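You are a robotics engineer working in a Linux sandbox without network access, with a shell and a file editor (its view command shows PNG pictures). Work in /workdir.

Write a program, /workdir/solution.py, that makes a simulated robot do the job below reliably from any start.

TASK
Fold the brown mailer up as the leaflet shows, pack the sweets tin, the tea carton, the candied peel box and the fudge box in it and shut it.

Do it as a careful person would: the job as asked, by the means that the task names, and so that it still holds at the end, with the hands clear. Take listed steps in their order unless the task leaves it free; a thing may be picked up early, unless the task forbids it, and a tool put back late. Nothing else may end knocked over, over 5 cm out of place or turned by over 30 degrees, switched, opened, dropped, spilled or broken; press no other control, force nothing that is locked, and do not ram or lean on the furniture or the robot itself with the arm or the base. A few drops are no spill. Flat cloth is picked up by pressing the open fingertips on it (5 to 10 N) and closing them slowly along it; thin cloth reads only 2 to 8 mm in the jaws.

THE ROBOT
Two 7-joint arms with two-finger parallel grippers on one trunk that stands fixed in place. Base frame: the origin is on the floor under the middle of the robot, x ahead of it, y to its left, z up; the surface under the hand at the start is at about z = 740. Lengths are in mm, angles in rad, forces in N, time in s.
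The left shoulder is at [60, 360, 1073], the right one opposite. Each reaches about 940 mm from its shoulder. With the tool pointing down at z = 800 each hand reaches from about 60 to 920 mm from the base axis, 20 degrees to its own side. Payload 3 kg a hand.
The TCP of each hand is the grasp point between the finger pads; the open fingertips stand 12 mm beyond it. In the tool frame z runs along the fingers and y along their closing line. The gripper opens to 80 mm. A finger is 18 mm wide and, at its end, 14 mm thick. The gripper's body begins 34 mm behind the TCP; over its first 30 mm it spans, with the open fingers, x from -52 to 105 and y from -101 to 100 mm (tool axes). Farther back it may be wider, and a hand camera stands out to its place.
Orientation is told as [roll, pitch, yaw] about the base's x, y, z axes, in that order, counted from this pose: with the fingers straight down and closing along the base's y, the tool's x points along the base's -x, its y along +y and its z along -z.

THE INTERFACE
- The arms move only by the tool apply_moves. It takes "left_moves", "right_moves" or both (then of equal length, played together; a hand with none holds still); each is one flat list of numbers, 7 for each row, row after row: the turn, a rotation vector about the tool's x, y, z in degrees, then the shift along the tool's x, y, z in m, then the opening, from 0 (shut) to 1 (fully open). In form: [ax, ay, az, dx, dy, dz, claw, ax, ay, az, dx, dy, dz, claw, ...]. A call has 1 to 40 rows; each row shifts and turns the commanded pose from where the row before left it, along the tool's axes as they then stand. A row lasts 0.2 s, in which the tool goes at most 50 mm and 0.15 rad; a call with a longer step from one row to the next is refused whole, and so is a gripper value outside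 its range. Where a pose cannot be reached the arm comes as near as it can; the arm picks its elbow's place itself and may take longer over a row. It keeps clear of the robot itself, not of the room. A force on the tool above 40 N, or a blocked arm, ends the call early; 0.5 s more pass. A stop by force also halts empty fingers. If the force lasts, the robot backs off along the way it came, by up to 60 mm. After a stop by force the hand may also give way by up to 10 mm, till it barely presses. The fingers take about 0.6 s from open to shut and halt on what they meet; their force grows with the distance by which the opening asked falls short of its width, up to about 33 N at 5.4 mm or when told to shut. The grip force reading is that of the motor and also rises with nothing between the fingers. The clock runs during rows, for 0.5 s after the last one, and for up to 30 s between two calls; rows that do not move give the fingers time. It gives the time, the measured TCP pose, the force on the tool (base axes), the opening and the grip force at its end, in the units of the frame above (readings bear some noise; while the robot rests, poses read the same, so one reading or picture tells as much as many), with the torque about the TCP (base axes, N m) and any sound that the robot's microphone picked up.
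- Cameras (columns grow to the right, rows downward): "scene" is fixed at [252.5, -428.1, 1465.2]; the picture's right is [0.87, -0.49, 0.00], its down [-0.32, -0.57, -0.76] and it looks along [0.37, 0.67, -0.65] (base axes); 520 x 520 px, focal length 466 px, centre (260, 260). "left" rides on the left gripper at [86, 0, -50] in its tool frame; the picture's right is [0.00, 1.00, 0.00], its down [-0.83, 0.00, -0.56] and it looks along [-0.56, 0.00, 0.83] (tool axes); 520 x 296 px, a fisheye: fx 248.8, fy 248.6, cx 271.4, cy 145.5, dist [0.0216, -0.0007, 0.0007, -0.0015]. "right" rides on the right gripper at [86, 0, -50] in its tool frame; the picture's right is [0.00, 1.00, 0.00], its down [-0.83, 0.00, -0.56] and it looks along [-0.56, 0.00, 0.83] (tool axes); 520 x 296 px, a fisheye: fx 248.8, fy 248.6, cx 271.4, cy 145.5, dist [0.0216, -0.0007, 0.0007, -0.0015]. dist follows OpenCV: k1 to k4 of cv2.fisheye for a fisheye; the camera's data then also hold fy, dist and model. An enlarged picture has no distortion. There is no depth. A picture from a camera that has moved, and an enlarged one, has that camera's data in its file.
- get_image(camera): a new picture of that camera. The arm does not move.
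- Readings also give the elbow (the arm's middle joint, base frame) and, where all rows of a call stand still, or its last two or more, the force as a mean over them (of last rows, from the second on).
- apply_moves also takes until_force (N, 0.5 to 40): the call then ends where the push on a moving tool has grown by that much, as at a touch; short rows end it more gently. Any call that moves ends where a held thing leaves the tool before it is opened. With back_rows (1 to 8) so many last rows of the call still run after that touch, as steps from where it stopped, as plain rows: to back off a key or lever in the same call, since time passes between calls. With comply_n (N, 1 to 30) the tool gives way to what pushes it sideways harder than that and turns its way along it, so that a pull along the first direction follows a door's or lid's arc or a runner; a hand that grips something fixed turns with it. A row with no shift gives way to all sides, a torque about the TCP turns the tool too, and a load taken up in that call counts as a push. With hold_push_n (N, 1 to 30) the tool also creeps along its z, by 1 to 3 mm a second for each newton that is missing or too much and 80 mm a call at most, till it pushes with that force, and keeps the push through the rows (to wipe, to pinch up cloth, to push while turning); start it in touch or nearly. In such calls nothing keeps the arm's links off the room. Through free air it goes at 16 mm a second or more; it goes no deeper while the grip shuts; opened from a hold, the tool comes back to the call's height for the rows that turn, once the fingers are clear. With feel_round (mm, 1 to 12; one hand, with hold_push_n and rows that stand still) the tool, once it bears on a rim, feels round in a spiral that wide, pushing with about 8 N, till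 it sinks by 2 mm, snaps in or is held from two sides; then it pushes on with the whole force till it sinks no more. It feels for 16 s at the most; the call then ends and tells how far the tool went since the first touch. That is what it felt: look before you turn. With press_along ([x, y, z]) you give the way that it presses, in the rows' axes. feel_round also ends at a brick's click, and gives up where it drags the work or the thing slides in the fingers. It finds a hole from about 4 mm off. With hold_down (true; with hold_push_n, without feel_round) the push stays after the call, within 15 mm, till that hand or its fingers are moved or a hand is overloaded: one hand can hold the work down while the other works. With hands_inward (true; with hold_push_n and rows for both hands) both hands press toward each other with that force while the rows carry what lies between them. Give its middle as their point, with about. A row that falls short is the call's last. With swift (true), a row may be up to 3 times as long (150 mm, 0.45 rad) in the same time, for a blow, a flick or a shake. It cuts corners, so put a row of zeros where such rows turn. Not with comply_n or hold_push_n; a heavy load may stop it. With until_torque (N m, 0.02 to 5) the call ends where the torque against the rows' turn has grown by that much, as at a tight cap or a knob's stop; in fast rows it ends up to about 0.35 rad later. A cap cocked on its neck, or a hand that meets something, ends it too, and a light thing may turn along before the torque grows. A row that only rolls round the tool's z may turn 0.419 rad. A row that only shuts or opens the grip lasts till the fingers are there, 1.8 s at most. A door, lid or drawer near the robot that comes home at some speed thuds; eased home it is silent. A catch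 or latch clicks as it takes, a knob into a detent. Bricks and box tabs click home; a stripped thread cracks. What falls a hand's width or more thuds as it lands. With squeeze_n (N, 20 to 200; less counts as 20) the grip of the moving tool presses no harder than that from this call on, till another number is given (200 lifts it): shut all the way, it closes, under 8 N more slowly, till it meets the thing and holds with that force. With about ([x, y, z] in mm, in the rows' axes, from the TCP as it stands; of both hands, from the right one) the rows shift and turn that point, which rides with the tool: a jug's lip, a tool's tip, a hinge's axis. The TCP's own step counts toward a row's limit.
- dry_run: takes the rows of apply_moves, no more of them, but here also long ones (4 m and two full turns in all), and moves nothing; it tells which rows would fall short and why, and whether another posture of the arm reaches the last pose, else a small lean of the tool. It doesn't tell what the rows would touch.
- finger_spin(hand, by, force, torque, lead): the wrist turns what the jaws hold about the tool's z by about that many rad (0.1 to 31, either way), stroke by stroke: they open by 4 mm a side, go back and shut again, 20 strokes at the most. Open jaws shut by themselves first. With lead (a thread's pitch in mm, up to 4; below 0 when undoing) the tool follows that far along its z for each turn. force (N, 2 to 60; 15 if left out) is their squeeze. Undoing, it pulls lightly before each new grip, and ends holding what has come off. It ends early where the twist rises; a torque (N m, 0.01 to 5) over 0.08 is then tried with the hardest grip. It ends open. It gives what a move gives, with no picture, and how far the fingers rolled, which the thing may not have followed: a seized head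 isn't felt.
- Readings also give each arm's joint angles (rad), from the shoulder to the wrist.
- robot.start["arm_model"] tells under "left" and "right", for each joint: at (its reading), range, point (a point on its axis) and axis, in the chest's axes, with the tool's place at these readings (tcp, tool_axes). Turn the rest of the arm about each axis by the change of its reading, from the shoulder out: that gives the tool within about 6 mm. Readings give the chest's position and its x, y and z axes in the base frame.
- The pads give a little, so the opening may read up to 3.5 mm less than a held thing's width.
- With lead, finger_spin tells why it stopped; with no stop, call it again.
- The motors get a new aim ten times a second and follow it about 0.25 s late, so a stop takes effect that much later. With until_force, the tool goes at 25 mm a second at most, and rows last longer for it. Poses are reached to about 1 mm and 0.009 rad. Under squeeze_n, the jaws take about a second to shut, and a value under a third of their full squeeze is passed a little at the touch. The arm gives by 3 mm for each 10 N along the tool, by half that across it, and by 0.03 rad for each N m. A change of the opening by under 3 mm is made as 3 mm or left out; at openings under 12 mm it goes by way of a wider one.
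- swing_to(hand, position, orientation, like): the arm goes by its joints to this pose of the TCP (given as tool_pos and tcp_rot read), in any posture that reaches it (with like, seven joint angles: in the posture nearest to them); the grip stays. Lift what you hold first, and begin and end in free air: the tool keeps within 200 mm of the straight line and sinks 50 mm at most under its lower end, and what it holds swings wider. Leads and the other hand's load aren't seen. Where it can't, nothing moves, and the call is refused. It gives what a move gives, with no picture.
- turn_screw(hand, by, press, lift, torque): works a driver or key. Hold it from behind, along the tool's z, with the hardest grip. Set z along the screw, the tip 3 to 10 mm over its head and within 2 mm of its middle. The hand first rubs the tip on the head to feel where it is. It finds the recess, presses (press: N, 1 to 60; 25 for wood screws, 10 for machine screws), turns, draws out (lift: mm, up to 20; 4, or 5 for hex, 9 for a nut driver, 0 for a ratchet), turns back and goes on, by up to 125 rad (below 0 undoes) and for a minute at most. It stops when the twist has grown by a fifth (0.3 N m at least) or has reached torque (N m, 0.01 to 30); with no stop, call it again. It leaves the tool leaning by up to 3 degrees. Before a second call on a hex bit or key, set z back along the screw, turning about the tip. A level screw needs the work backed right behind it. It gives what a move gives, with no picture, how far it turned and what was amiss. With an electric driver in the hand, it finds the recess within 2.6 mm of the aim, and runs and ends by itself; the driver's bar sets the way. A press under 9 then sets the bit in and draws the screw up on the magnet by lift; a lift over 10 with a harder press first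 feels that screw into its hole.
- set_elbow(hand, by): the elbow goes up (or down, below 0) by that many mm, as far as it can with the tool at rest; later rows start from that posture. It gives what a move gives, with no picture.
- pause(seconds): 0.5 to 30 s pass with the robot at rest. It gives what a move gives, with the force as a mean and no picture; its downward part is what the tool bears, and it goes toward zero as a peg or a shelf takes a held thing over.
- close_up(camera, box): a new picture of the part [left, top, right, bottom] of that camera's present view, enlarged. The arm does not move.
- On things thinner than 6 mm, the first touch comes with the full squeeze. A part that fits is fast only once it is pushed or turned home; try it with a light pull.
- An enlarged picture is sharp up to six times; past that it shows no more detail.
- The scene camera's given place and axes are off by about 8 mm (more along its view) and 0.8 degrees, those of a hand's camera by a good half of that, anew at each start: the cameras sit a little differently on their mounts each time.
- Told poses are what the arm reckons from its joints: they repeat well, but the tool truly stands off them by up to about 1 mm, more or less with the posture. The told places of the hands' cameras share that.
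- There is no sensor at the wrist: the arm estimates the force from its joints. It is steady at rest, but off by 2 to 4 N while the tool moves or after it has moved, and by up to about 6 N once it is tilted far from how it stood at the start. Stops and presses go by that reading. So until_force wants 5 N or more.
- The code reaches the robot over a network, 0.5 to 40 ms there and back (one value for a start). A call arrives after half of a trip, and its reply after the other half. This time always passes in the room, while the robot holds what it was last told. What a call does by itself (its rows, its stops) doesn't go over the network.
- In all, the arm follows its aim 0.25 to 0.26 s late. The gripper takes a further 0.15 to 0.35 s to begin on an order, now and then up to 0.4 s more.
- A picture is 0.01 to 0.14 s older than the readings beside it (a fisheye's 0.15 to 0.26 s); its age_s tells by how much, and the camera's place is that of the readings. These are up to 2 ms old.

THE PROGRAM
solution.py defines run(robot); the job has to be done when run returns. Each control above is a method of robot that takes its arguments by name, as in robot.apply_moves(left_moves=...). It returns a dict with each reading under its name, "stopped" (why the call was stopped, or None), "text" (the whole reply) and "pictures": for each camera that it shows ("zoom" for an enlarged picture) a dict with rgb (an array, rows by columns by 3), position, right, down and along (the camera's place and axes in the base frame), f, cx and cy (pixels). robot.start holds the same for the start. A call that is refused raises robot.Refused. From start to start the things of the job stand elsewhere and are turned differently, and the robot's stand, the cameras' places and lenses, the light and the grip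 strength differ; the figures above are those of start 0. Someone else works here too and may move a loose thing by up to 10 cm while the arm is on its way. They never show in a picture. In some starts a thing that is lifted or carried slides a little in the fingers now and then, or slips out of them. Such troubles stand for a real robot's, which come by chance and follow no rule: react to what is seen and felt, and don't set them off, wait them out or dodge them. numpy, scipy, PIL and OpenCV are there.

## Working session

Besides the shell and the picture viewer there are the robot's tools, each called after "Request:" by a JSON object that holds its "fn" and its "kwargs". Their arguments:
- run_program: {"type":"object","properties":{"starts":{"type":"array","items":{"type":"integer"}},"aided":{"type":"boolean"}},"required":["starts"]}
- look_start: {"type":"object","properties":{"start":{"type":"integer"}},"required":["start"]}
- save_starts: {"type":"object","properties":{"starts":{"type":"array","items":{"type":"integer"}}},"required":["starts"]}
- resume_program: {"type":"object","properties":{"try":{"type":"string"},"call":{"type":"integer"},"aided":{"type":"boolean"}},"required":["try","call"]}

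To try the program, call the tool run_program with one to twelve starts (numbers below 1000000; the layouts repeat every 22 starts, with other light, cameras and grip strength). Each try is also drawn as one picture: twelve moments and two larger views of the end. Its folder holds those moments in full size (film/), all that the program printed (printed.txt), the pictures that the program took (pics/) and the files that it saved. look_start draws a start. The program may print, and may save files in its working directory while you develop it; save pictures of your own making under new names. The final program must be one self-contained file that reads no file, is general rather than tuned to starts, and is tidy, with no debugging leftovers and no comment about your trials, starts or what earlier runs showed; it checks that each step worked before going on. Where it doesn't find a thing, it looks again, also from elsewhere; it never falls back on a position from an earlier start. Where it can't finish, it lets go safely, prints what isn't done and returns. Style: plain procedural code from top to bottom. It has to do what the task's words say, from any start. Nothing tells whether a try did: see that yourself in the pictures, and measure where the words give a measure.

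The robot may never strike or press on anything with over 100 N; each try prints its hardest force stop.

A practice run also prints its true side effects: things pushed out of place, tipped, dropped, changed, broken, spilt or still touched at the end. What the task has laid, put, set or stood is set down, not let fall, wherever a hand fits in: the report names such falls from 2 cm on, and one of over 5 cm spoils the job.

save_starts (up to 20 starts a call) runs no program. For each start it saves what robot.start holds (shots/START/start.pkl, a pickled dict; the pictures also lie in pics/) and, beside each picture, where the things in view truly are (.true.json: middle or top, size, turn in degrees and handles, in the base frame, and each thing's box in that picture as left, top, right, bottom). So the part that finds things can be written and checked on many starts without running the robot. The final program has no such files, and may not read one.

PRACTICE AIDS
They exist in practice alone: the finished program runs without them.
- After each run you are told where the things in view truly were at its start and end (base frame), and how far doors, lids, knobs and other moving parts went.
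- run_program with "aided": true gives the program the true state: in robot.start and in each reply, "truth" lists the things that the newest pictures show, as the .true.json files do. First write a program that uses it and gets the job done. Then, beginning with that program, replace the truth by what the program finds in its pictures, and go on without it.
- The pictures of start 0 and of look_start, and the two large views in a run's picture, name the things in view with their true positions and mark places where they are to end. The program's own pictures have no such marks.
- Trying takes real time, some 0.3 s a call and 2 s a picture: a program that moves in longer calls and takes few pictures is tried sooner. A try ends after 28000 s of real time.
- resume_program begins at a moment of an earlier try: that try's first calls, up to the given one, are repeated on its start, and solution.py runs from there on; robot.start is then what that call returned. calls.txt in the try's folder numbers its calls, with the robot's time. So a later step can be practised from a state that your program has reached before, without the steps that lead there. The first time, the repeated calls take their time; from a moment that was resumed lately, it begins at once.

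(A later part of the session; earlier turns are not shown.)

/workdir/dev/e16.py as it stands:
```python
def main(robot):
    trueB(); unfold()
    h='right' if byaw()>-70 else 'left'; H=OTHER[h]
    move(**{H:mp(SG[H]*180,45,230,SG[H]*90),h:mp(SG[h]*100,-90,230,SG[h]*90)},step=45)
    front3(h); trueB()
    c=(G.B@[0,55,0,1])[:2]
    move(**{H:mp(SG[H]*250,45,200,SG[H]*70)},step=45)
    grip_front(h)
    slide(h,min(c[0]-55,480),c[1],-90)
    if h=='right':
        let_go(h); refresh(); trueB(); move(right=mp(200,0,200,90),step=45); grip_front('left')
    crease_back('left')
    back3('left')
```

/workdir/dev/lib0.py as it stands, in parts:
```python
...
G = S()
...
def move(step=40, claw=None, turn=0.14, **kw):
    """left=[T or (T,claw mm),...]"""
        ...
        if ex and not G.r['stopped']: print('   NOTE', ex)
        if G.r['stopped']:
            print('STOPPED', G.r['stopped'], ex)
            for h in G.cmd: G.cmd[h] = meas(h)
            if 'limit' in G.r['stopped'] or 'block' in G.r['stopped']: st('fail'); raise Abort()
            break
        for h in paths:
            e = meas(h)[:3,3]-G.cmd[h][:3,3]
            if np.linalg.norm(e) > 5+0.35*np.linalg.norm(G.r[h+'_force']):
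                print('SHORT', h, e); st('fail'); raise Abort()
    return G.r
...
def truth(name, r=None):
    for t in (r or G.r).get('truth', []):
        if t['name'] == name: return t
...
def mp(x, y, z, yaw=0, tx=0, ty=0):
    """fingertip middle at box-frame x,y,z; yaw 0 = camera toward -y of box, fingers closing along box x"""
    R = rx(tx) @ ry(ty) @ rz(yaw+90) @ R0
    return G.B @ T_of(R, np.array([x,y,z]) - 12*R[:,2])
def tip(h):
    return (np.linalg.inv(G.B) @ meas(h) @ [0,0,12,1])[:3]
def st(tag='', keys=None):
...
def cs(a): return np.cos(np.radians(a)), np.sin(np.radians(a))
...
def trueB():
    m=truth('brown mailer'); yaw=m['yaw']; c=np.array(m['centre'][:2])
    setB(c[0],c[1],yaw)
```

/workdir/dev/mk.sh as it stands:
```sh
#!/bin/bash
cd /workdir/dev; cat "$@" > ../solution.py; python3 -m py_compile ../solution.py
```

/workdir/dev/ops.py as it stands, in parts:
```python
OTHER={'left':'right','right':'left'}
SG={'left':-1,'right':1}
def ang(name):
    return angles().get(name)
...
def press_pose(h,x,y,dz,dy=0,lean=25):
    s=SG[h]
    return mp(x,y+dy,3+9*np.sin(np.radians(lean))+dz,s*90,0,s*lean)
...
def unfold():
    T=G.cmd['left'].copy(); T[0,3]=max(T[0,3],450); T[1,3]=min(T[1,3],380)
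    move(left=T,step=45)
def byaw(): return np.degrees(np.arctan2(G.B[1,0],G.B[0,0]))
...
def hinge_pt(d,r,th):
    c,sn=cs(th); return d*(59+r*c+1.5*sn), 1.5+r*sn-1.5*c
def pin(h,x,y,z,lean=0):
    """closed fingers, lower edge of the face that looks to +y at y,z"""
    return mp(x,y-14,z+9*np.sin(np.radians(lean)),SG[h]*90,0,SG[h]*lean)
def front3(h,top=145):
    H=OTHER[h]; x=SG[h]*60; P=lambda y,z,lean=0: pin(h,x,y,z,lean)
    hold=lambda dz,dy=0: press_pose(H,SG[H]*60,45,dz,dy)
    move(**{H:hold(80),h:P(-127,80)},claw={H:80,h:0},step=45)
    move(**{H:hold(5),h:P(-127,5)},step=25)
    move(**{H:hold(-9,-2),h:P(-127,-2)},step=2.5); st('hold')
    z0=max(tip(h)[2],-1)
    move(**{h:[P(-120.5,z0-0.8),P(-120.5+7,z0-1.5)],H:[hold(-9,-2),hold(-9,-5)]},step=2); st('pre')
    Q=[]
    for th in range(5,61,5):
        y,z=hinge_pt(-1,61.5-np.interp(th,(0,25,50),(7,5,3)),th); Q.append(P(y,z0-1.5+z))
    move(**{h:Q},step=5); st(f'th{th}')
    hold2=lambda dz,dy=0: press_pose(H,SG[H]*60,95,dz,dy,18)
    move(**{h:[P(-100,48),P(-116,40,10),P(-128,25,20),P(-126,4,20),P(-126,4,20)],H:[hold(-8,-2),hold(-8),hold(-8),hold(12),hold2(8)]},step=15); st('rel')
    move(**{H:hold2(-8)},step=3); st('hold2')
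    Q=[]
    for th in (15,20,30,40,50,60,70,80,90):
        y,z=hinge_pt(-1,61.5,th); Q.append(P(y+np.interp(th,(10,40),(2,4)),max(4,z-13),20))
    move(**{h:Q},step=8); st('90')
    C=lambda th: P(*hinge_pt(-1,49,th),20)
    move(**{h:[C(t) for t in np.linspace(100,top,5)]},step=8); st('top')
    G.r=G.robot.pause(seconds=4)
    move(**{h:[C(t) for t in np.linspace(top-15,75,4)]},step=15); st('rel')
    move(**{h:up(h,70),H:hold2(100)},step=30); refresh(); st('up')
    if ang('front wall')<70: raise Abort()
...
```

Request:
{"fn": "run_program", "kwargs": {"starts": [5], "aided": true}}

```text
start 5: the program ran to its end; ended at 10 s after 6 calls; force stops 1, the hardest at 40 N; side effects: gift box is still touched; gift box back is still touched; picture: runs/037_start5/film.png
truly, at the start (base frame, mm): brown mailer middle [518.0, 119.0, 741.0], turned -86.0 degrees; sweets tin middle [437.0, 539.0, 750.0], turned -26.0 degrees; brown mailer inside top [522.0, 119.0, 743.0], turned -86.0 degrees; tea carton middle [450.0, 412.0, 750.0], turned 154.0 degrees; candied peel box middle [604.0, 364.0, 749.0], turned 148.0 degrees; fudge box middle [546.0, 528.0, 750.0], turned 145.0 degrees; brown mailer front wall middle [428.0, 113.0, 741.0], turned to 0.0 degrees (shut 90.0, open 0.0); brown mailer right front ear middle [437.0, -3.0, 741.0], turned to -0.0 degrees (shut 90.0, open 0.0); brown mailer right outer wall middle [527.0, -6.0, 741.0], turned to -0.0 degrees (shut 90.0, open 0.0); brown mailer right wall top middle [529.0, -41.0, 741.0], turned to 0.0 degrees (shut 90.0, open 0.0); brown mailer back wall middle [609.0, 125.0, 741.0], turned to -0.0 degrees (shut 90.0, open 0.0); brown mailer right back ear middle [615.0, 9.0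, 741.0], turned to 0.0 degrees (shut 90.0, open 0.0); brown mailer right inner wall middle [531.0, -75.0, 741.0], turned to 0.0 degrees (shut 90.0, open 0.0); brown mailer left front ear middle [422.0, 229.0, 741.0], turned to -0.0 degrees (shut 90.0, open 0.0); brown mailer left outer wall middle [510.0, 244.0, 741.0], turned to -0.0 degrees (shut 90.0, open 0.0); brown mailer left back ear middle [600.0, 241.0, 741.0], turned to 0.0 degrees (shut 90.0, open 0.0)
truly, at the end (base frame, mm): brown mailer middle [519.0, 119.0, 741.0], turned -86.0 degrees; sweets tin middle [437.0, 539.0, 750.0], turned -26.0 degrees; brown mailer inside top [523.0, 119.0, 743.0], turned -86.0 degrees; tea carton middle [450.0, 412.0, 750.0], turned 154.0 degrees; candied peel box middle [604.0, 364.0, 749.0], turned 148.0 degrees; fudge box middle [546.0, 528.0, 750.0], turned 145.0 degrees; brown mailer right back ear middle [616.0, 9.0, 742.0], turned to 0.0 degrees (shut 90.0, open 0.0); brown mailer right outer wall middle [527.0, -6.0, 742.0], turned to 0.0 degrees (shut 90.0, open 0.0); brown mailer left front ear middle [423.0, 229.0, 742.0], turned to 0.0 degrees (shut 90.0, open 0.0); brown mailer front wall middle [429.0, 113.0, 742.0], turned to 0.0 degrees (shut 90.0, open 0.0); brown mailer back wall middle [610.0, 125.0, 741.0], turned to -0.0 degrees (shut 90.0, open 0.0); brown mailer right wall top middle [529.0, -41.0, 742.0], turned to -0.0 degrees (shut 90.0, open 0.0); brown mailer right inner wall middle [531.0, -75.0, 742.0], turned to -0.0 degrees (shut 90.0, open 0.0); brown mailer right lid wing middle [706.0, 25.0, 742.0], turned to 0.0 degrees (shut 90.0, open 0.0); brown mailer right front ear middle [438.0, -3.0, 742.0], turned to 0.0 degrees (shut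 90.0, open 0.0); brown mailer lid middle [698.0, 130.0, 742.0], turned to 0.0 degrees (shut 90.0, open 0.0)
truly, parts that move: brown mailer front wall turns from 90 (shut) to 0 (open) degrees: 0 at the start, 0 to 0 on the way, 0 at the end; brown mailer right front ear turns from 90 (shut) to 0 (open) degrees: -0 at the start, -0 to -0 on the way, 0 at the end; brown mailer right outer wall turns from 90 (shut) to 0 (open) degrees: -0 at the start, -0 to -0 on the way, 0 at the end; brown mailer right wall top turns from 90 (shut) to 0 (open) degrees: 0 at the start, 0 to 0 on the way, -0 at the end; brown mailer back wall turns from 90 (shut) to 0 (open) degrees: -0 at the start, -0 to -0 on the way, -0 at the end; brown mailer right back ear turns from 90 (shut) to 0 (open) degrees: 0 at the start, 0 to 0 on the way, 0 at the end; brown mailer right inner wall turns from 90 (shut) to 0 (open) degrees: 0 at the start, 0 to 0 on the way, -0 at the end; brown mailer left front ear turns from 90 (shut) to 0 (open) degrees: -0 at the start, -0 to -0 on the way, 0 at the end
[hold] t=8.7 |l [ -59.8 -141.7    0.3] F[-1 -3  7] o0.0/16 |r [59.6 44.5  7. ] F[-2 -2 16] o80.0/0  M[0.1 1.  1. ] -86/0
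STOPPED stopped in row 3 (left hand): the force on the tool passed its limit at 40 N (the readings are from after the stop); the commanded pose is now the measured one ['stops so far: 1, the hardest at 40 N', 'stopped in row 3 (left hand): the force on the tool passed its limit at 40 N (the readings are from after the stop); the commanded pose is now the measured one']
[fail] t=9.9 |l [ -60.3 -139.9    0.3] F[0 0 0] o9.0/1 |r [59.8 44.7  7.4] F[-1  2  1] o80.0/0  M[0.1 1.  1. ] -86/0
aborted
```

```bash
cd /workdir; cat > dev/e17.py <<'E'
def main(robot):
    trueB(); unfold()
    h='left'; H='right'
    move(**{H:mp(SG[H]*180,45,230,SG[H]*90),h:mp(SG[h]*100,-90,230,SG[h]*90)},step=45)
    x=SG[h]*60
    hold=lambda dz,dy=0: press_pose(H,SG[H]*60,45,dz,dy)
    P=lambda y,z,tx=0,lean=0: mp(x,y-14*cs(tx)[0],z+14*abs(cs(tx)[1])+9*cs(lean)[1],SG[h]*90,-tx,SG[h]*lean)
    move(**{H:hold(80),h:P(-127,80)},claw={H:80,h:0},step=45)
    move(**{H:hold(5),h:P(-127,5)},step=25)
    move(**{H:hold(-10,-2),h:P(-127,-1.5)},step=2.5); st('hold')
    for tx,lean in ((0,0),(3,0),(3,15)):
        Q=lambda y,z: P(y,z,tx,lean)
        move(**{h:[Q(-127,4),Q(-127,4)]},step=5)
        move(**{h:[Q(-127,-1.5)]},step=2)
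        z0=tip(h)[2]-14*abs(cs(tx)[1])-9*cs(lean)[1]; print('z0',tx,lean,z0,G.r[h+'_force'])
        for cl,ov in ((0.2,6),(0.8,6),(1.4,6),(0.5,3)):
            e=-120.5+(np.linalg.inv(G.B)@(truth('brown mailer')['centre']+[1]))[1]
            move(**{h:[Q(-127,z0+cl),Q(-127,z0+cl),Q(e+ov,z0+cl)]},step=2); f=G.B[:3,:3].T@G.r[h+'_force']
            R=[]
            for th in (4,8,12,16,20):
                y,z=hinge_pt(-1,61.5-ov,th); R.append(Q(y+e+120.5,z0+cl+z))
            move(**{h:R},step=4); f2=G.B[:3,:3].T@G.r[h+'_force']
            print('  cl',cl,'ov',ov,f.round(),f2.round(),'fw',ang('front wall'),'e',round(e,1))
            move(**{h:[Q(-128,18),Q(-127,3)]},step=10)
E
sh dev/mk.sh lib0.py ops.py e17.py
```

```text
(no output)
```

Request:
{"fn": "run_program", "kwargs": {"starts": [5], "aided": true}}

```text
start 5: the program ran to its end; ended at 89 s after 47 calls; force stops 0; side effects: gift box is still touched; gift box back is still touched; picture: runs/038_start5/film.png
truly, at the start (base frame, mm): brown mailer middle [518.0, 119.0, 741.0], turned -86.0 degrees; sweets tin middle [437.0, 539.0, 750.0], turned -26.0 degrees; brown mailer inside top [522.0, 119.0, 743.0], turned -86.0 degrees; tea carton middle [450.0, 412.0, 750.0], turned 154.0 degrees; candied peel box middle [604.0, 364.0, 749.0], turned 148.0 degrees; fudge box middle [546.0, 528.0, 750.0], turned 145.0 degrees; brown mailer front wall middle [428.0, 113.0, 741.0], turned to 0.0 degrees (shut 90.0, open 0.0); brown mailer right front ear middle [437.0, -3.0, 741.0], turned to -0.0 degrees (shut 90.0, open 0.0); brown mailer right outer wall middle [527.0, -6.0, 741.0], turned to -0.0 degrees (shut 90.0, open 0.0); brown mailer right wall top middle [529.0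, -41.0, 741.0], turned to 0.0 degrees (shut 90.0, open 0.0); brown mailer back wall middle [609.0, 125.0, 741.0], turned to -0.0 degrees (shut 90.0, open 0.0); brown mailer right back ear middle [615.0, 9.0, 741.0], turned to 0.0 degrees (shut 90.0, open 0.0); brown mailer right inner wall middle [531.0, -75.0, 741.0], turned to 0.0 degrees (shut 90.0, open 0.0); brown mailer left front ear middle [422.0, 229.0, 741.0], turned to -0.0 degrees (shut 90.0, open 0.0); brown mailer left outer wall middle [510.0, 244.0, 741.0], turned to -0.0 degrees (shut 90.0, open 0.0); brown mailer left back ear middle [600.0, 241.0, 741.0], turned to 0.0 degrees (shut 90.0, open 0.0)
truly, at the end (base frame, mm): brown mailer middle [525.0, 121.0, 741.0], turned -89.0 degrees; sweets tin middle [437.0, 539.0, 750.0], turned -26.0 degrees; brown mailer inside top [529.0, 121.0, 743.0], turned -89.0 degrees; tea carton middle [450.0, 412.0, 750.0], turned 154.0 degrees; candied peel box middle [604.0, 364.0, 749.0], turned 148.0 degrees; fudge box middle [546.0, 528.0, 750.0], turned 145.0 degrees; brown mailer right back ear middle [616.0, 5.0, 742.0], turned to 0.1 degrees (shut 90.0, open 0.0); brown mailer right outer wall middle [527.0, -4.0, 742.0], turned to 0.1 degrees (shut 90.0, open 0.0); brown mailer back wall middle [616.0, 122.0, 741.0], turned to 0.0 degrees (shut 90.0, open 0.0); brown mailer front wall middle [435.0, 120.0, 743.0], turned to 2.5 degrees (shut 90.0, open 0.0); brown mailer left front ear middle [435.0, 236.0, 743.0], turned to 0.0 degrees (shut 90.0, open 0.0); brown mailer right wall top middle [527.0, -39.0, 742.0], turned to -0.0 degrees (shut 90.0, open 0.0); brown mailer right inner wall middle [527.0, -74.0, 742.0], turned to -0.0 degrees (shut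 90.0, open 0.0); brown mailer right lid wing middle [707.0, 17.0, 742.0], turned to 0.1 degrees (shut 90.0, open 0.0); brown mailer right front ear middle [437.0, 3.0, 743.0], turned to 0.0 degrees (shut 90.0, open 0.0); brown mailer lid middle [705.0, 122.0, 741.0], turned to 0.0 degrees (shut 90.0, open 0.0)
truly, parts that move: brown mailer front wall turns from 90 (shut) to 0 (open) degrees: 0 at the start, 0 to 17.7 on the way, 2.5 at the end; brown mailer right front ear turns from 90 (shut) to 0 (open) degrees: -0 at the start, -0 to -0 on the way, 0 at the end; brown mailer right outer wall turns from 90 (shut) to 0 (open) degrees: -0 at the start, -0 to 0.1 on the way, 0.1 at the end; brown mailer right wall top turns from 90 (shut) to 0 (open) degrees: 0 at the start, 0 to 0 on the way, -0 at the end; brown mailer back wall turns from 90 (shut) to 0 (open) degrees: -0 at the start, -0 to -0 on the way, 0 at the end; brown mailer right back ear turns from 90 (shut) to 0 (open) degrees: 0 at the start, 0 to 0.1 on the way, 0.1 at the end; brown mailer right inner wall turns from 90 (shut) to 0 (open) degrees: 0 at the start, 0 to 0 on the way, -0 at the end; brown mailer left front ear turns from 90 (shut) to 0 (open) degrees: -0 at the start, -0 to -0 on the way, 0 at the end
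[hold] t=8.8 |l [ -60.3 -142.     0.3] F[-1 -2  4] o0.0/16 |r [60.1 44.5  7. ] F[-1 -1 16] o80.0/0  M[-0.  0.  1.] -86/0
z0 0 0 0.30002399999195006 [-0.7, 3.5, 4.4]
  cl 0.2 ov 6 [-3. -7.  1.] [-3. -7. -4.] fw 15.4 e -120.5
  cl 0.8 ov 6 [-1. -8.  1.] [-2. -5. -4.] fw 15.5 e -117.5
  cl 1.4 ov 6 [ 1. -7.  2.] [-0.  0. -2.] fw 0.0 e -116.4
  cl 0.5 ov 3 [-0. -1. -1.] [ 1. -2. -1.] fw 1.0 e -115.4
z0 3 0 0.28351695712027913 [0.6, -0.5, 1.6]
  cl 0.2 ov 6 [ 0. -6. -0.] [-0. -6. -3.] fw 15.3 e -115.4
  cl 0.8 ov 6 [-2. -7.  1.] [-1. -4. -5.] fw 15.0 e -114.4
  cl 1.4 ov 6 [ 0. -7. -1.] [-1. -1. -2.] fw 1.0 e -114.4
  cl 0.5 ov 3 [ 1. -2. -1.] [ 0. -0. -1.] fw 2.7 e -113.4
z0 3 15 0.05155839055775813 [-4.5, 1.7, 5.6]
  cl 0.2 ov 6 [-2. -9.  0.] [-1. -5. -6.] fw 17.7 e -113.4
  cl 0.8 ov 6 [-1. -7. -1.] [-1. -4. -3.] fw 15.6 e -113.4
  cl 1.4 ov 6 [-2. -6. -2.] [ 1. -4. -4.] fw 15.6 e -113.4
  cl 0.5 ov 3 [-1. -1. -2.] [-1. -1. -1.] fw 2.5 e -113.4
```

```bash
cd /workdir; python3 - <<'E'
s=open('dev/ops.py').read()
a=s.index("def pin(h,x"); b=s.index("    Q=[]\n    for th in range(5,61,5)")
s=s[:a]+'''def pin(h,x,y,z,lean=15,tx=3):
    """closed fingers, lowest corner of the face that looks to +y at y,z"""
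    return mp(x,y-14*cs(tx)[0],z+14*cs(tx)[1]+9*cs(lean)[1],SG[h]*90,-tx,SG[h]*lean)
def front3(h,top=145):
    H=OTHER[h]; x=SG[h]*55; P=lambda y,z,lean=15: pin(h,x,y,z,lean)
    hold=lambda dz,dy=0: press_pose(H,SG[H]*55,45,dz,dy)
    move(**{H:hold(80),h:P(-127,80)},claw={H:80,h:0},step=45)
    move(**{H:hold(5),h:P(-127,5)},step=25)
    move(**{H:hold(-11,-2),h:P(-127,-1.5)},step=2.5); st('hold')
    z0=max(tip(h)[2]-14*cs(3)[1]-9*cs(15)[1],-1)+0.4
    move(**{h:[P(-127,z0),P(-127,z0),P(-120.5,z0),P(-120.5+7,z0)],H:[hold(-11,-2),hold(-11,-2),hold(-11,-2),hold(-11,-5)]},step=2); st('pre')
'''+s[b:]
s=s.replace("Q.append(P(y,z0-1.5+z))\n    move(**{h:Q},step=5); st(f'th{th}')\n    hold2","Q.append(P(y,z0+z))\n    move(**{h:Q},step=5); st(f'th{th}')\n    hold2")
s=s.replace("[P(-100,48),P(-116,40,10),P(-128,25,20)","[P(-100,48),P(-116,38),P(-128,22,20)")
open('dev/ops.py','w').write(s)
E
sh dev/mk.sh lib0.py ops.py e16.py
```

```text
(no output)
```

Request:
{"fn": "run_program", "kwargs": {"starts": [5], "aided": true}}

```text
start 5: the program ran to its end; ended at 12 s after 6 calls; force stops 0; side effects: gift box is still touched; gift box front is still touched; gift box back is still touched; picture: runs/039_start5/film.png
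truly, at the start (base frame, mm): brown mailer middle [518.0, 119.0, 741.0], turned -86.0 degrees; sweets tin middle [437.0, 539.0, 750.0], turned -26.0 degrees; brown mailer inside top [522.0, 119.0, 743.0], turned -86.0 degrees; tea carton middle [450.0, 412.0, 750.0], turned 154.0 degrees; candied peel box middle [604.0, 364.0, 749.0], turned 148.0 degrees; fudge box middle [546.0, 528.0, 750.0], turned 145.0 degrees; brown mailer front wall middle [428.0, 113.0, 741.0], turned to 0.0 degrees (shut 90.0, open 0.0); brown mailer right front ear middle [437.0, -3.0, 741.0], turned to -0.0 degrees (shut 90.0, open 0.0); brown mailer right outer wall middle [527.0, -6.0, 741.0], turned to -0.0 degrees (shut 90.0, open 0.0); brown mailer right wall top middle [529.0, -41.0, 741.0], turned to 0.0 degrees (shut 90.0, open 0.0); brown mailer back wall middle [609.0, 125.0, 741.0], turned to -0.0 degrees (shut 90.0, open 0.0); brown mailer right back ear middle [615.0, 9.0, 741.0], turned to 0.0 degrees (shut 90.0, open 0.0); brown mailer right inner wall middle [531.0, -75.0, 741.0], turned to 0.0 degrees (shut 90.0, open 0.0); brown mailer left front ear middle [422.0, 229.0, 741.0], turned to -0.0 degrees (shut 90.0, open 0.0); brown mailer left outer wall middle [510.0, 244.0, 741.0], turned to -0.0 degrees (shut 90.0, open 0.0); brown mailer left back ear middle [600.0, 241.0, 741.0], turned to 0.0 degrees (shut 90.0, open 0.0)
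truly, at the end (base frame, mm): brown mailer middle [519.0, 119.0, 741.0], turned -87.0 degrees; sweets tin middle [437.0, 539.0, 750.0], turned -26.0 degrees; brown mailer inside top [523.0, 119.0, 743.0], turned -87.0 degrees; tea carton middle [450.0, 412.0, 750.0], turned 154.0 degrees; candied peel box middle [604.0, 364.0, 749.0], turned 148.0 degrees; fudge box middle [546.0, 528.0, 750.0], turned 145.0 degrees; brown mailer front wall middle [429.0, 114.0, 741.0], turned to 0.0 degrees (shut 90.0, open 0.0); brown mailer right back ear middle [615.0, 8.0, 742.0], turned to 0.0 degrees (shut 90.0, open 0.0); brown mailer left front ear middle [423.0, 230.0, 742.0], turned to 0.0 degrees (shut 90.0, open 0.0); brown mailer back wall middle [610.0, 124.0, 741.0], turned to 0.0 degrees (shut 90.0, open 0.0); brown mailer right outer wall middle [527.0, -6.0, 741.0], turned to 0.0 degrees (shut 90.0, open 0.0); brown mailer right wall top middle [529.0, -41.0, 742.0], turned to -0.0 degrees (shut 90.0, open 0.0); brown mailer right inner wall middle [531.0, -75.0, 742.0], turned to -0.0 degrees (shut 90.0, open 0.0); brown mailer right lid wing middle [705.0, 24.0, 742.0], turned to 0.0 degrees (shut 90.0, open 0.0); brown mailer right front ear middle [437.0, -2.0, 741.0], turned to 0.0 degrees (shut 90.0, open 0.0); brown mailer lid middle [698.0, 129.0, 742.0], turned to 0.0 degrees (shut 90.0, open 0.0)
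truly, parts that move: brown mailer front wall turns from 90 (shut) to 0 (open) degrees: 0 at the start, 0 to 0 on the way, 0 at the end; brown mailer right front ear turns from 90 (shut) to 0 (open) degrees: -0 at the start, -0 to -0 on the way, 0 at the end; brown mailer right outer wall turns from 90 (shut) to 0 (open) degrees: -0 at the start, -0 to -0 on the way, 0 at the end; brown mailer right wall top turns from 90 (shut) to 0 (open) degrees: 0 at the start, 0 to 0 on the way, -0 at the end; brown mailer back wall turns from 90 (shut) to 0 (open) degrees: -0 at the start, -0 to -0 on the way, 0 at the end; brown mailer right back ear turns from 90 (shut) to 0 (open) degrees: 0 at the start, 0 to 0 on the way, 0 at the end; brown mailer right inner wall turns from 90 (shut) to 0 (open) degrees: 0 at the start, 0 to 0 on the way, -0 at the end; brown mailer left front ear turns from 90 (shut) to 0 (open) degrees: -0 at the start, -0 to -0 on the way, 0 at the end
[hold] t=8.8 |l [ -55.1 -142.5    3.2] F[ 0 -1  4] o0.0/17 |r [54.2 44.7  6.9] F[ 0 -3 20] o80.0/0  M[-0.  0.  1.] -86/0
SHORT right [ 4.8  0.8 11.2]
[fail] t=11.5 |l [ -55.4 -133.1    3.4] F[ -3 -11   3] o0.0/17 |r [54.5 44.9  7. ] F[-3  4 18] o80.0/0  M[0.1 1.  1. ] -87/0
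aborted
```

```bash
cd /workdir; sed -i 's/> 5+0.35\*np.linalg.norm/> 6+0.7*np.linalg.norm/' dev/lib0.py; sh dev/mk.sh lib0.py ops.py e16.py
```

```text
(no output)
```

Request:
{"fn": "run_program", "kwargs": {"starts": [5], "aided": true}}

```text
start 5: the program ran to its end; ended at 34 s after 15 calls; force stops 0; side effects: none; picture: runs/040_start5/film.png
truly, at the start (base frame, mm): brown mailer middle [518.0, 119.0, 741.0], turned -86.0 degrees; sweets tin middle [437.0, 539.0, 750.0], turned -26.0 degrees; brown mailer inside top [522.0, 119.0, 743.0], turned -86.0 degrees; tea carton middle [450.0, 412.0, 750.0], turned 154.0 degrees; candied peel box middle [604.0, 364.0, 749.0], turned 148.0 degrees; fudge box middle [546.0, 528.0, 750.0], turned 145.0 degrees; brown mailer front wall middle [428.0, 113.0, 741.0], turned to 0.0 degrees (shut 90.0, open 0.0); brown mailer right front ear middle [437.0, -3.0, 741.0], turned to -0.0 degrees (shut 90.0, open 0.0); brown mailer right outer wall middle [527.0, -6.0, 741.0], turned to -0.0 degrees (shut 90.0, open 0.0); brown mailer right wall top middle [529.0, -41.0, 741.0], turned to 0.0 degrees (shut 90.0, open 0.0); brown mailer back wall middle [609.0, 125.0, 741.0], turned to -0.0 degrees (shut 90.0, open 0.0); brown mailer right back ear middle [615.0, 9.0, 741.0], turned to 0.0 degrees (shut 90.0, open 0.0); brown mailer right inner wall middle [531.0, -75.0, 741.0], turned to 0.0 degrees (shut 90.0, open 0.0); brown mailer left front ear middle [422.0, 229.0, 741.0], turned to -0.0 degrees (shut 90.0, open 0.0); brown mailer left outer wall middle [510.0, 244.0, 741.0], turned to -0.0 degrees (shut 90.0, open 0.0); brown mailer left back ear middle [600.0, 241.0, 741.0],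 turned to 0.0 degrees (shut 90.0, open 0.0)
truly, at the end (base frame, mm): brown mailer middle [520.0, 119.0, 742.0], turned -87.0 degrees; sweets tin middle [437.0, 539.0, 750.0], turned -26.0 degrees; brown mailer inside top [524.0, 119.0, 743.0], turned -87.0 degrees; tea carton middle [450.0, 412.0, 750.0], turned 154.0 degrees; candied peel box middle [604.0, 364.0, 749.0], turned 148.0 degrees; fudge box middle [546.0, 528.0, 750.0], turned 145.0 degrees; brown mailer right back ear middle [616.0, 8.0, 742.0], turned to 0.0 degrees (shut 90.0, open 0.0); brown mailer back wall middle [611.0, 124.0, 742.0], turned to -0.0 degrees (shut 90.0, open 0.0); brown mailer front wall middle [430.0, 114.0, 742.0], turned to 0.1 degrees (shut 90.0, open 0.0); brown mailer left front ear middle [425.0, 230.0, 742.0], turned to 0.0 degrees (shut 90.0, open 0.0); brown mailer right lid wing middle [706.0, 24.0, 742.0], turned to 0.0 degrees (shut 90.0, open 0.0); brown mailer lid middle [700.0, 129.0, 742.0], turned to -0.0 degrees (shut 90.0, open 0.0); brown mailer right outer wall middle [527.0, -6.0, 742.0], turned to 0.0 degrees (shut 90.0, open 0.0); brown mailer left outer wall middle [513.0, 244.0, 742.0], turned to 0.0 degrees (shut 90.0, open 0.0); brown mailer right wall top middle [529.0, -41.0, 742.0], turned to -0.0 degrees (shut 90.0, open 0.0); brown mailer left wall top middle [512.0, 279.0, 742.0], turned to -0.0 degrees (shut 90.0, open 0.0)
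truly, parts that move: brown mailer front wall turns from 90 (shut) to 0 (open) degrees: 0 at the start, 0 to 0.1 on the way, 0.1 at the end; brown mailer right front ear turns from 90 (shut) to 0 (open) degrees: -0 at the start, -0 to -0 on the way, 0 at the end; brown mailer right outer wall turns from 90 (shut) to 0 (open) degrees: -0 at the start, -0 to -0 on the way, 0 at the end; brown mailer right wall top turns from 90 (shut) to 0 (open) degrees: 0 at the start, 0 to 0 on the way, -0 at the end; brown mailer back wall turns from 90 (shut) to 0 (open) degrees: -0 at the start, -0 to -0 on the way, -0 at the end; brown mailer right back ear turns from 90 (shut) to 0 (open) degrees: 0 at the start, 0 to 0 on the way, 0 at the end; brown mailer right inner wall turns from 90 (shut) to 0 (open) degrees: 0 at the start, 0 to 0 on the way, -0 at the end; brown mailer left front ear turns from 90 (shut) to 0 (open) degrees: -0 at the start, -0 to -0 on the way, 0 at the end
[hold] t=8.8 |l [ -55.1 -142.5    3.2] F[ 0 -1  4] o0.0/17 |r [54.2 44.7  6.9] F[ 0 -3 20] o80.0/0  M[-0.  0.  1.] -86/0
[pre] t=11.5 |l [ -55.4 -133.1    3.4] F[ -3 -11   3] o0.0/17 |r [54.5 44.9  7. ] F[-3  4 18] o80.0/0  M[0.1 1.  1. ] -87/0
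[th60] t=15.7 |l [ -54.7 -105.3   54.5] F[ 0 -1 -1] o0.0/17 |r [54.9 45.   7. ] F[-3  5 18] o79.7/0  M[0.1 2.  1. ] -87/0
[rel] t=18.4 |l [ -55.5 -141.3    6.7] F[-2 -1 -2] o0.0/16 |r [60.2 94.7 14.2] F[-2  1 -1] o80.0/0  M[0.1 2.  2. ] -87/0
[hold2] t=20.1 |l [ -55.5 -141.6    6.9] F[-2 -1 -2] o0.0/17 |r [59.5 95.6  6. ] F[ 2 -5 15] o80.0/0  M[0.1 2.  1. ] -87/0
[90] t=24.1 |l [-54.8 -72.5  53. ] F[ 1 -3 -1] o0.0/16 |r [59.4 95.7  6. ] F[ 2 -5 15] o80.0/0  M[0.1 2.  1. ] -87/0
[top] t=26.4 |l [-55.1 -35.3  34.1] F[-1  0 -1] o0.0/17 |r [59.4 95.8  6. ] F[ 2 -5 15] o80.0/0  M[0.1 2.  1. ] -87/0
[rel] t=32.8 |l [-55.1 -88.4  52. ] F[ 0 -1  0] o0.0/17 |r [59.3 95.9  6. ] F[ 0 -2 14] o80.0/0  M[0.2 3.  1. ] -87/0
[up] t=34.3 |l [-55.1 -88.7 121.1] F[ 0 -2 -3] o0.0/17 |r [ 60.4  94.9 106.5] F[ 0  3 -2] o80.0/0  M[0.1 2.  2. ] -87/0
aborted
```

```bash
cd /workdir; cat > dev/e17.py <<'E'
def main(robot):
    trueB(); unfold()
    h='left'; H='right'
    move(**{H:mp(SG[H]*180,45,230,SG[H]*90),h:mp(SG[h]*100,-90,230,SG[h]*90)},step=45)
    x=SG[h]*55
    hold=lambda dz,dy=0: press_pose(H,SG[H]*55,45,dz,dy)
    def P(y,z,kind,tx):
        c,s=cs(tx)
        if kind=='outer': return mp(x,y-14*c,z+14*s,SG[h]*90,-tx)
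        return mp(x,y+40*c,z+54*s,SG[h]*90,tx)
    move(**{H:hold(80),h:P(-128,80,'pad',3)},claw=80,step=45)
    move(**{H:hold(5),h:P(-128,5,'pad',3)},step=25)
    move(**{H:hold(-12,-3)},step=2.5); st('hold')
    for kind,tx in (('pad',3),('outer',0.7)):
        Q=lambda y,z: P(y,z,kind,tx)
        move(**{h:[Q(-127,20),Q(-127,20)]},step=20); move(**{h:[Q(-127,20),Q(-127,20)]},claw=80 if kind=='pad' else 0)
        move(**{h:[Q(-127,4)]},step=15)
        move(**{h:[Q(-127,-2)]},step=2)
        z0=tip(h)[2]-(54 if kind=='pad' else 14)*cs(tx)[1]; print('z0',kind,z0,G.r[h+'_force'])
        for cl,ov in ((2.0,6),(1.5,6),(1.0,6),(0.5,6),(0,6)):
            m=np.linalg.inv(G.B)@(truth('brown mailer')['centre']+[1]); e=-120.5+m[1]+x*np.radians(truth('brown mailer')['yaw']-byaw())
            move(**{h:[Q(-127,z0+cl),Q(-127,z0+cl),Q(e+ov,z0+cl)]},step=2); f=G.B[:3,:3].T@G.r[h+'_force']; t=tip(h)
            R=[]
            for th in (4,8):
                y,z=hinge_pt(-1,61.5-ov,th); R.append(Q(y+e+120.5,z0+cl+z))
            move(**{h:R},step=2.5); f2=G.B[:3,:3].T@G.r[h+'_force']
            print('  cl',cl,t,f.round(),tip(h),f2.round(),'fw',ang('front wall'),'z',truth('brown mailer')['centre'][2],'e',round(e,1))
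            move(**{h:[Q(-128,8),Q(-127,3)]},step=10); print('  rest',ang('front wall'))
E
sh dev/mk.sh lib0.py ops.py e17.py
```

```text
(no output)
```

Request:
{"fn": "run_program", "kwargs": {"starts": [5], "aided": true}}

```text
start 5: the program ran to its end; ended at 17 s after 10 calls; force stops 1, the hardest at 40 N; side effects: gift box is still touched; gift box back is still touched; picture: runs/041_start5/film.png
truly, at the start (base frame, mm): brown mailer middle [518.0, 119.0, 741.0], turned -86.0 degrees; sweets tin middle [437.0, 539.0, 750.0], turned -26.0 degrees; brown mailer inside top [522.0, 119.0, 743.0], turned -86.0 degrees; tea carton middle [450.0, 412.0, 750.0], turned 154.0 degrees; candied peel box middle [604.0, 364.0, 749.0], turned 148.0 degrees; fudge box middle [546.0, 528.0, 750.0], turned 145.0 degrees; brown mailer front wall middle [428.0, 113.0, 741.0], turned to 0.0 degrees (shut 90.0, open 0.0); brown mailer right front ear middle [437.0, -3.0, 741.0], turned to -0.0 degrees (shut 90.0, open 0.0); brown mailer right outer wall middle [527.0, -6.0, 741.0], turned to -0.0 degrees (shut 90.0, open 0.0); brown mailer right wall top middle [529.0, -41.0, 741.0], turned to 0.0 degrees (shut 90.0, open 0.0); brown mailer back wall middle [609.0, 125.0, 741.0], turned to -0.0 degrees (shut 90.0, open 0.0); brown mailer right back ear middle [615.0, 9.0, 741.0], turned to 0.0 degrees (shut 90.0, open 0.0); brown mailer right inner wall middle [531.0, -75.0, 741.0], turned to 0.0 degrees (shut 90.0, open 0.0); brown mailer left front ear middle [422.0, 229.0, 741.0], turned to -0.0 degrees (shut 90.0, open 0.0); brown mailer left outer wall middle [510.0, 244.0, 741.0], turned to -0.0 degrees (shut 90.0, open 0.0);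 brown mailer left back ear middle [600.0, 241.0, 741.0], turned to 0.0 degrees (shut 90.0, open 0.0)
truly, at the end (base frame, mm): brown mailer middle [521.0, 119.0, 741.0], turned -87.0 degrees; sweets tin middle [437.0, 539.0, 750.0], turned -26.0 degrees; brown mailer inside top [525.0, 120.0, 743.0], turned -87.0 degrees; tea carton middle [450.0, 412.0, 750.0], turned 154.0 degrees; candied peel box middle [604.0, 364.0, 749.0], turned 148.0 degrees; fudge box middle [546.0, 528.0, 750.0], turned 145.0 degrees; brown mailer front wall middle [431.0, 115.0, 742.0], turned to 0.0 degrees (shut 90.0, open 0.0); brown mailer left front ear middle [427.0, 231.0, 742.0], turned to 0.0 degrees (shut 90.0, open 0.0); brown mailer right back ear middle [616.0, 7.0, 742.0], turned to 0.0 degrees (shut 90.0, open 0.0); brown mailer back wall middle [612.0, 124.0, 741.0], turned to -0.0 degrees (shut 90.0, open 0.0); brown mailer right outer wall middle [527.0, -5.0, 742.0], turned to 0.0 degrees (shut 90.0, open 0.0); brown mailer left outer wall middle [516.0, 244.0, 742.0], turned to 0.1 degrees (shut 90.0, open 0.0); brown mailer right wall top middle [529.0, -40.0, 742.0], turned to -0.0 degrees (shut 90.0, open 0.0); brown mailer left wall top middle [514.0, 279.0, 742.0], turned to -0.0 degrees (shut 90.0, open 0.0); brown mailer right inner wall middle [531.0, -75.0, 742.0], turned to -0.0 degrees (shut 90.0, open 0.0); brown mailer right lid wing middle [706.0, 23.0, 742.0], turned to 0.0 degrees (shut 90.0, open 0.0)
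truly, parts that move: brown mailer front wall turns from 90 (shut) to 0 (open) degrees: 0 at the start, 0 to 0 on the way, 0 at the end; brown mailer right front ear turns from 90 (shut) to 0 (open) degrees: -0 at the start, -0 to -0 on the way, -0 at the end; brown mailer right outer wall turns from 90 (shut) to 0 (open) degrees: -0 at the start, -0 to -0 on the way, 0 at the end; brown mailer right wall top turns from 90 (shut) to 0 (open) degrees: 0 at the start, 0 to 0 on the way, -0 at the end; brown mailer back wall turns from 90 (shut) to 0 (open) degrees: -0 at the start, -0 to -0 on the way, -0 at the end; brown mailer right back ear turns from 90 (shut) to 0 (open) degrees: 0 at the start, 0 to 0 on the way, 0 at the end; brown mailer right inner wall turns from 90 (shut) to 0 (open) degrees: 0 at the start, 0 to 0 on the way, -0 at the end; brown mailer left front ear turns from 90 (shut) to 0 (open) degrees: -0 at the start, -0 to -0 on the way, 0 at the end
[hold] t=10.1 |l [-55.4 -88.9   7.6] F[ 0 -1 -3] o80.0/0 |r [55.1 44.8  7. ] F[ 1  0 22] o80.0/0  M[0.1 1.  1. ] -86/0
z0 pad -0.21396971159694544 [-0.3, 2.8, 5.7]
STOPPED stopped in row 10 (right hand): the force on the tool passed its limit at 40 N (the readings are from after the stop); the commanded pose is now the measured one ['stops so far: 1, the hardest at 40 N', 'stopped in row 10 (right hand): the force on the tool passed its limit at 40 N (the readings are from after the stop); the commanded pose is now the measured one']
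[fail] t=16.8 |l [-56.7 -78.6   2.9] F[ 0  0 -1] o80.0/0 |r [55.  46.3  7.3] F[-1  2  3] o80.0/0  M[0.2 3.  1. ] -87/0
aborted
```

```bash
cd /workdir; sed -i 's/hold(-12,-3)/hold(-9,-3)/' dev/e17.py; sed -i 's/((2.0,6),(1.5,6),(1.0,6),(0.5,6),(0,6))/((1.5,5),(1.0,5),(0.5,5),(0,5))/' dev/e17.py; sh dev/mk.sh lib0.py ops.py e17.py
```

```text
(no output)
```

Request:
{"fn": "run_program", "kwargs": {"starts": [5], "aided": true}}

```text
start 5: the program ran to its end; ended at 26 s after 17 calls; force stops 1, the hardest at 40 N; side effects: gift box is still touched; picture: runs/042_start5/film.png
truly, at the start (base frame, mm): brown mailer middle [518.0, 119.0, 741.0], turned -86.0 degrees; sweets tin middle [437.0, 539.0, 750.0], turned -26.0 degrees; brown mailer inside top [522.0, 119.0, 743.0], turned -86.0 degrees; tea carton middle [450.0, 412.0, 750.0], turned 154.0 degrees; candied peel box middle [604.0, 364.0, 749.0], turned 148.0 degrees; fudge box middle [546.0, 528.0, 750.0], turned 145.0 degrees; brown mailer front wall middle [428.0, 113.0, 741.0], turned to 0.0 degrees (shut 90.0, open 0.0); brown mailer right front ear middle [437.0, -3.0, 741.0], turned to -0.0 degrees (shut 90.0, open 0.0); brown mailer right outer wall middle [527.0, -6.0, 741.0], turned to -0.0 degrees (shut 90.0, open 0.0); brown mailer right wall top middle [529.0, -41.0, 741.0], turned to 0.0 degrees (shut 90.0, open 0.0); brown mailer back wall middle [609.0, 125.0, 741.0], turned to -0.0 degrees (shut 90.0, open 0.0); brown mailer right back ear middle [615.0, 9.0, 741.0], turned to 0.0 degrees (shut 90.0, open 0.0); brown mailer right inner wall middle [531.0, -75.0, 741.0], turned to 0.0 degrees (shut 90.0, open 0.0); brown mailer left front ear middle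 [422.0, 229.0, 741.0], turned to -0.0 degrees (shut 90.0, open 0.0); brown mailer left outer wall middle [510.0, 244.0, 741.0], turned to -0.0 degrees (shut 90.0, open 0.0); brown mailer left back ear middle [600.0, 241.0, 741.0], turned to 0.0 degrees (shut 90.0, open 0.0)
truly, at the end (base frame, mm): brown mailer middle [524.0, 119.0, 741.0], turned -89.0 degrees; sweets tin middle [437.0, 539.0, 750.0], turned -26.0 degrees; brown mailer inside top [528.0, 119.0, 743.0], turned -89.0 degrees; tea carton middle [450.0, 412.0, 750.0], turned 154.0 degrees; candied peel box middle [604.0, 364.0, 749.0], turned 148.0 degrees; fudge box middle [546.0, 528.0, 750.0], turned 145.0 degrees; brown mailer front wall middle [434.0, 116.0, 742.0], turned to 0.8 degrees (shut 90.0, open 0.0); brown mailer left front ear middle [432.0, 233.0, 742.0], turned to 0.0 degrees (shut 90.0, open 0.0); brown mailer right back ear middle [616.0, 5.0, 742.0], turned to 0.1 degrees (shut 90.0, open 0.0); brown mailer back wall middle [615.0, 121.0, 741.0], turned to -0.0 degrees (shut 90.0, open 0.0); brown mailer right outer wall middle [527.0, -6.0, 742.0], turned to 0.0 degrees (shut 90.0, open 0.0); brown mailer right wall top middle [528.0, -41.0, 742.0], turned to -0.0 degrees (shut 90.0, open 0.0); brown mailer left outer wall middle [521.0, 244.0, 742.0], turned to 0.0 degrees (shut 90.0, open 0.0); brown mailer left wall top middle [520.0, 278.0, 742.0], turned to 0.0 degrees (shut 90.0, open 0.0); brown mailer right inner wall middle [529.0, -75.0, 742.0], turned to -0.0 degrees (shut 90.0, open 0.0); brown mailer right front ear middle [438.0, 0.0, 742.0], turned to 0.0 degrees (shut 90.0, open 0.0)
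truly, parts that move: brown mailer front wall turns from 90 (shut) to 0 (open) degrees: 0 at the start, 0 to 6.6 on the way, 0.8 at the end; brown mailer right front ear turns from 90 (shut) to 0 (open) degrees: -0 at the start, -0 to -0 on the way, 0 at the end; brown mailer right outer wall turns from 90 (shut) to 0 (open) degrees: -0 at the start, -0 to -0 on the way, 0 at the end; brown mailer right wall top turns from 90 (shut) to 0 (open) degrees: 0 at the start, 0 to 0 on the way, -0 at the end; brown mailer back wall turns from 90 (shut) to 0 (open) degrees: -0 at the start, -0 to -0 on the way, -0 at the end; brown mailer right back ear turns from 90 (shut) to 0 (open) degrees: 0 at the start, 0 to 0.1 on the way, 0.1 at the end; brown mailer right inner wall turns from 90 (shut) to 0 (open) degrees: 0 at the start, 0 to 0 on the way, -0 at the end; brown mailer left front ear turns from 90 (shut) to 0 (open) degrees: -0 at the start, -0 to -0 on the way, 0 at the end
[hold] t=8.8 |l [-55.4 -88.7   7.6] F[0 0 0] o80.0/0 |r [54.7 43.8  7.1] F[-2  1 16] o80.0/0  M[-0.  0.  1.] -86/0
z0 pad 0.08600631270689618 [-0.6, 2.6, 3.4]
  cl 1.5 [-55.4 -79.6   3.1] [-3. -8.  2.] [-54.6 -76.4  11.9] [-0. -1. -3.] fw 0.8 z 741.0 e -120.5
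  rest 0.8
  cl 1.0 [-55.9 -76.8   2.8] [-2. -9. -0.] [-55.7 -76.1  10.4] [-2. -6. -4.] fw 6.6 z 741.0 e -117.5
  rest 0.3
STOPPED stopped in row 2 (right hand): the force on the tool passed its limit at 40 N (the readings are from after the stop); the commanded pose is now the measured one ['stops so far: 1, the hardest at 40 N', 'stopped in row 2 (right hand): the force on the tool passed its limit at 40 N (the readings are from after the stop); the commanded pose is now the measured one']
[fail] t=26.2 |l [-55.6 -74.6   2.6] F[ 0 -1 -2] o80.0/0 |r [55.9 46.1  7.4] F[-2  2  1] o80.0/0 fw=1 M[0.4 6.  1. ] -89/0
aborted
```

```bash
cd /workdir; cat > dev/e17.py <<'E'
def main(robot):
    trueB(); unfold()
    h='left'; H='right'
    hold=lambda dz,dy=0: mp(0,25+dy,3+9*cs(20)[1]+dz,180,-20)
    move(**{H:mp(150,60,230,120),h:mp(SG[h]*100,-130,230,SG[h]*90)},step=45)
    x=-25
    def P(y,z,kind,tx):
        c,s=cs(tx)
        if kind=='outer': return mp(x,y-14*c,z+14*abs(s),SG[h]*90,-tx)
        return mp(x,y+40*c,z+54*s,SG[h]*90,tx)
    move(**{H:hold(80),h:P(-128,80,'outer',0)},claw={H:80,h:0},step=45)
    move(**{H:hold(5),h:P(-128,5,'outer',0)},step=25)
    move(**{H:hold(-7,-1)},step=2.5); st('hold')
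    for kind,tx in (('outer',0.7),):
        Q=lambda y,z: P(y,z,kind,tx)
        move(**{h:[Q(-127,-1.5)]},step=2)
        z0=tip(h)[2]; print('z0',kind,z0,G.r[h+'_force'])
        for cl,ov in ((2,5),(1.5,5),(1,5),(0.5,5),(0.5,3),(0.5,8)):
            m=np.linalg.inv(G.B)@(truth('brown mailer')['centre']+[1]); e=-120.5+m[1]
            move(**{h:[Q(-127,z0+cl),Q(-127,z0+cl)]},step=2); s=f'cl {cl} ov {ov} e {e:.1f} z{tip(h)[2]:.1f}'
            def rec(): 
                t=tip(h); f=G.B[:3,:3].T@G.r[h+'_force']; return f' | {t[1]+14:.1f} {t[2]:.1f} F{f[1]:.0f},{f[2]:.0f} fw{ang("front wall")}'
            move(**{h:[Q(e+ov,z0+cl)]},step=2); s+=rec()
            for dz in (1,2,3,5,8):
                move(**{h:[Q(e+ov,z0+cl+dz)]},step=1); s+=rec()
            print(s)
            move(**{h:[Q(-128,8),Q(-127,3)]},step=10); print('  rest',ang('front wall'))
E
sh dev/mk.sh lib0.py ops.py e17.py
```

```text
(no output)
```

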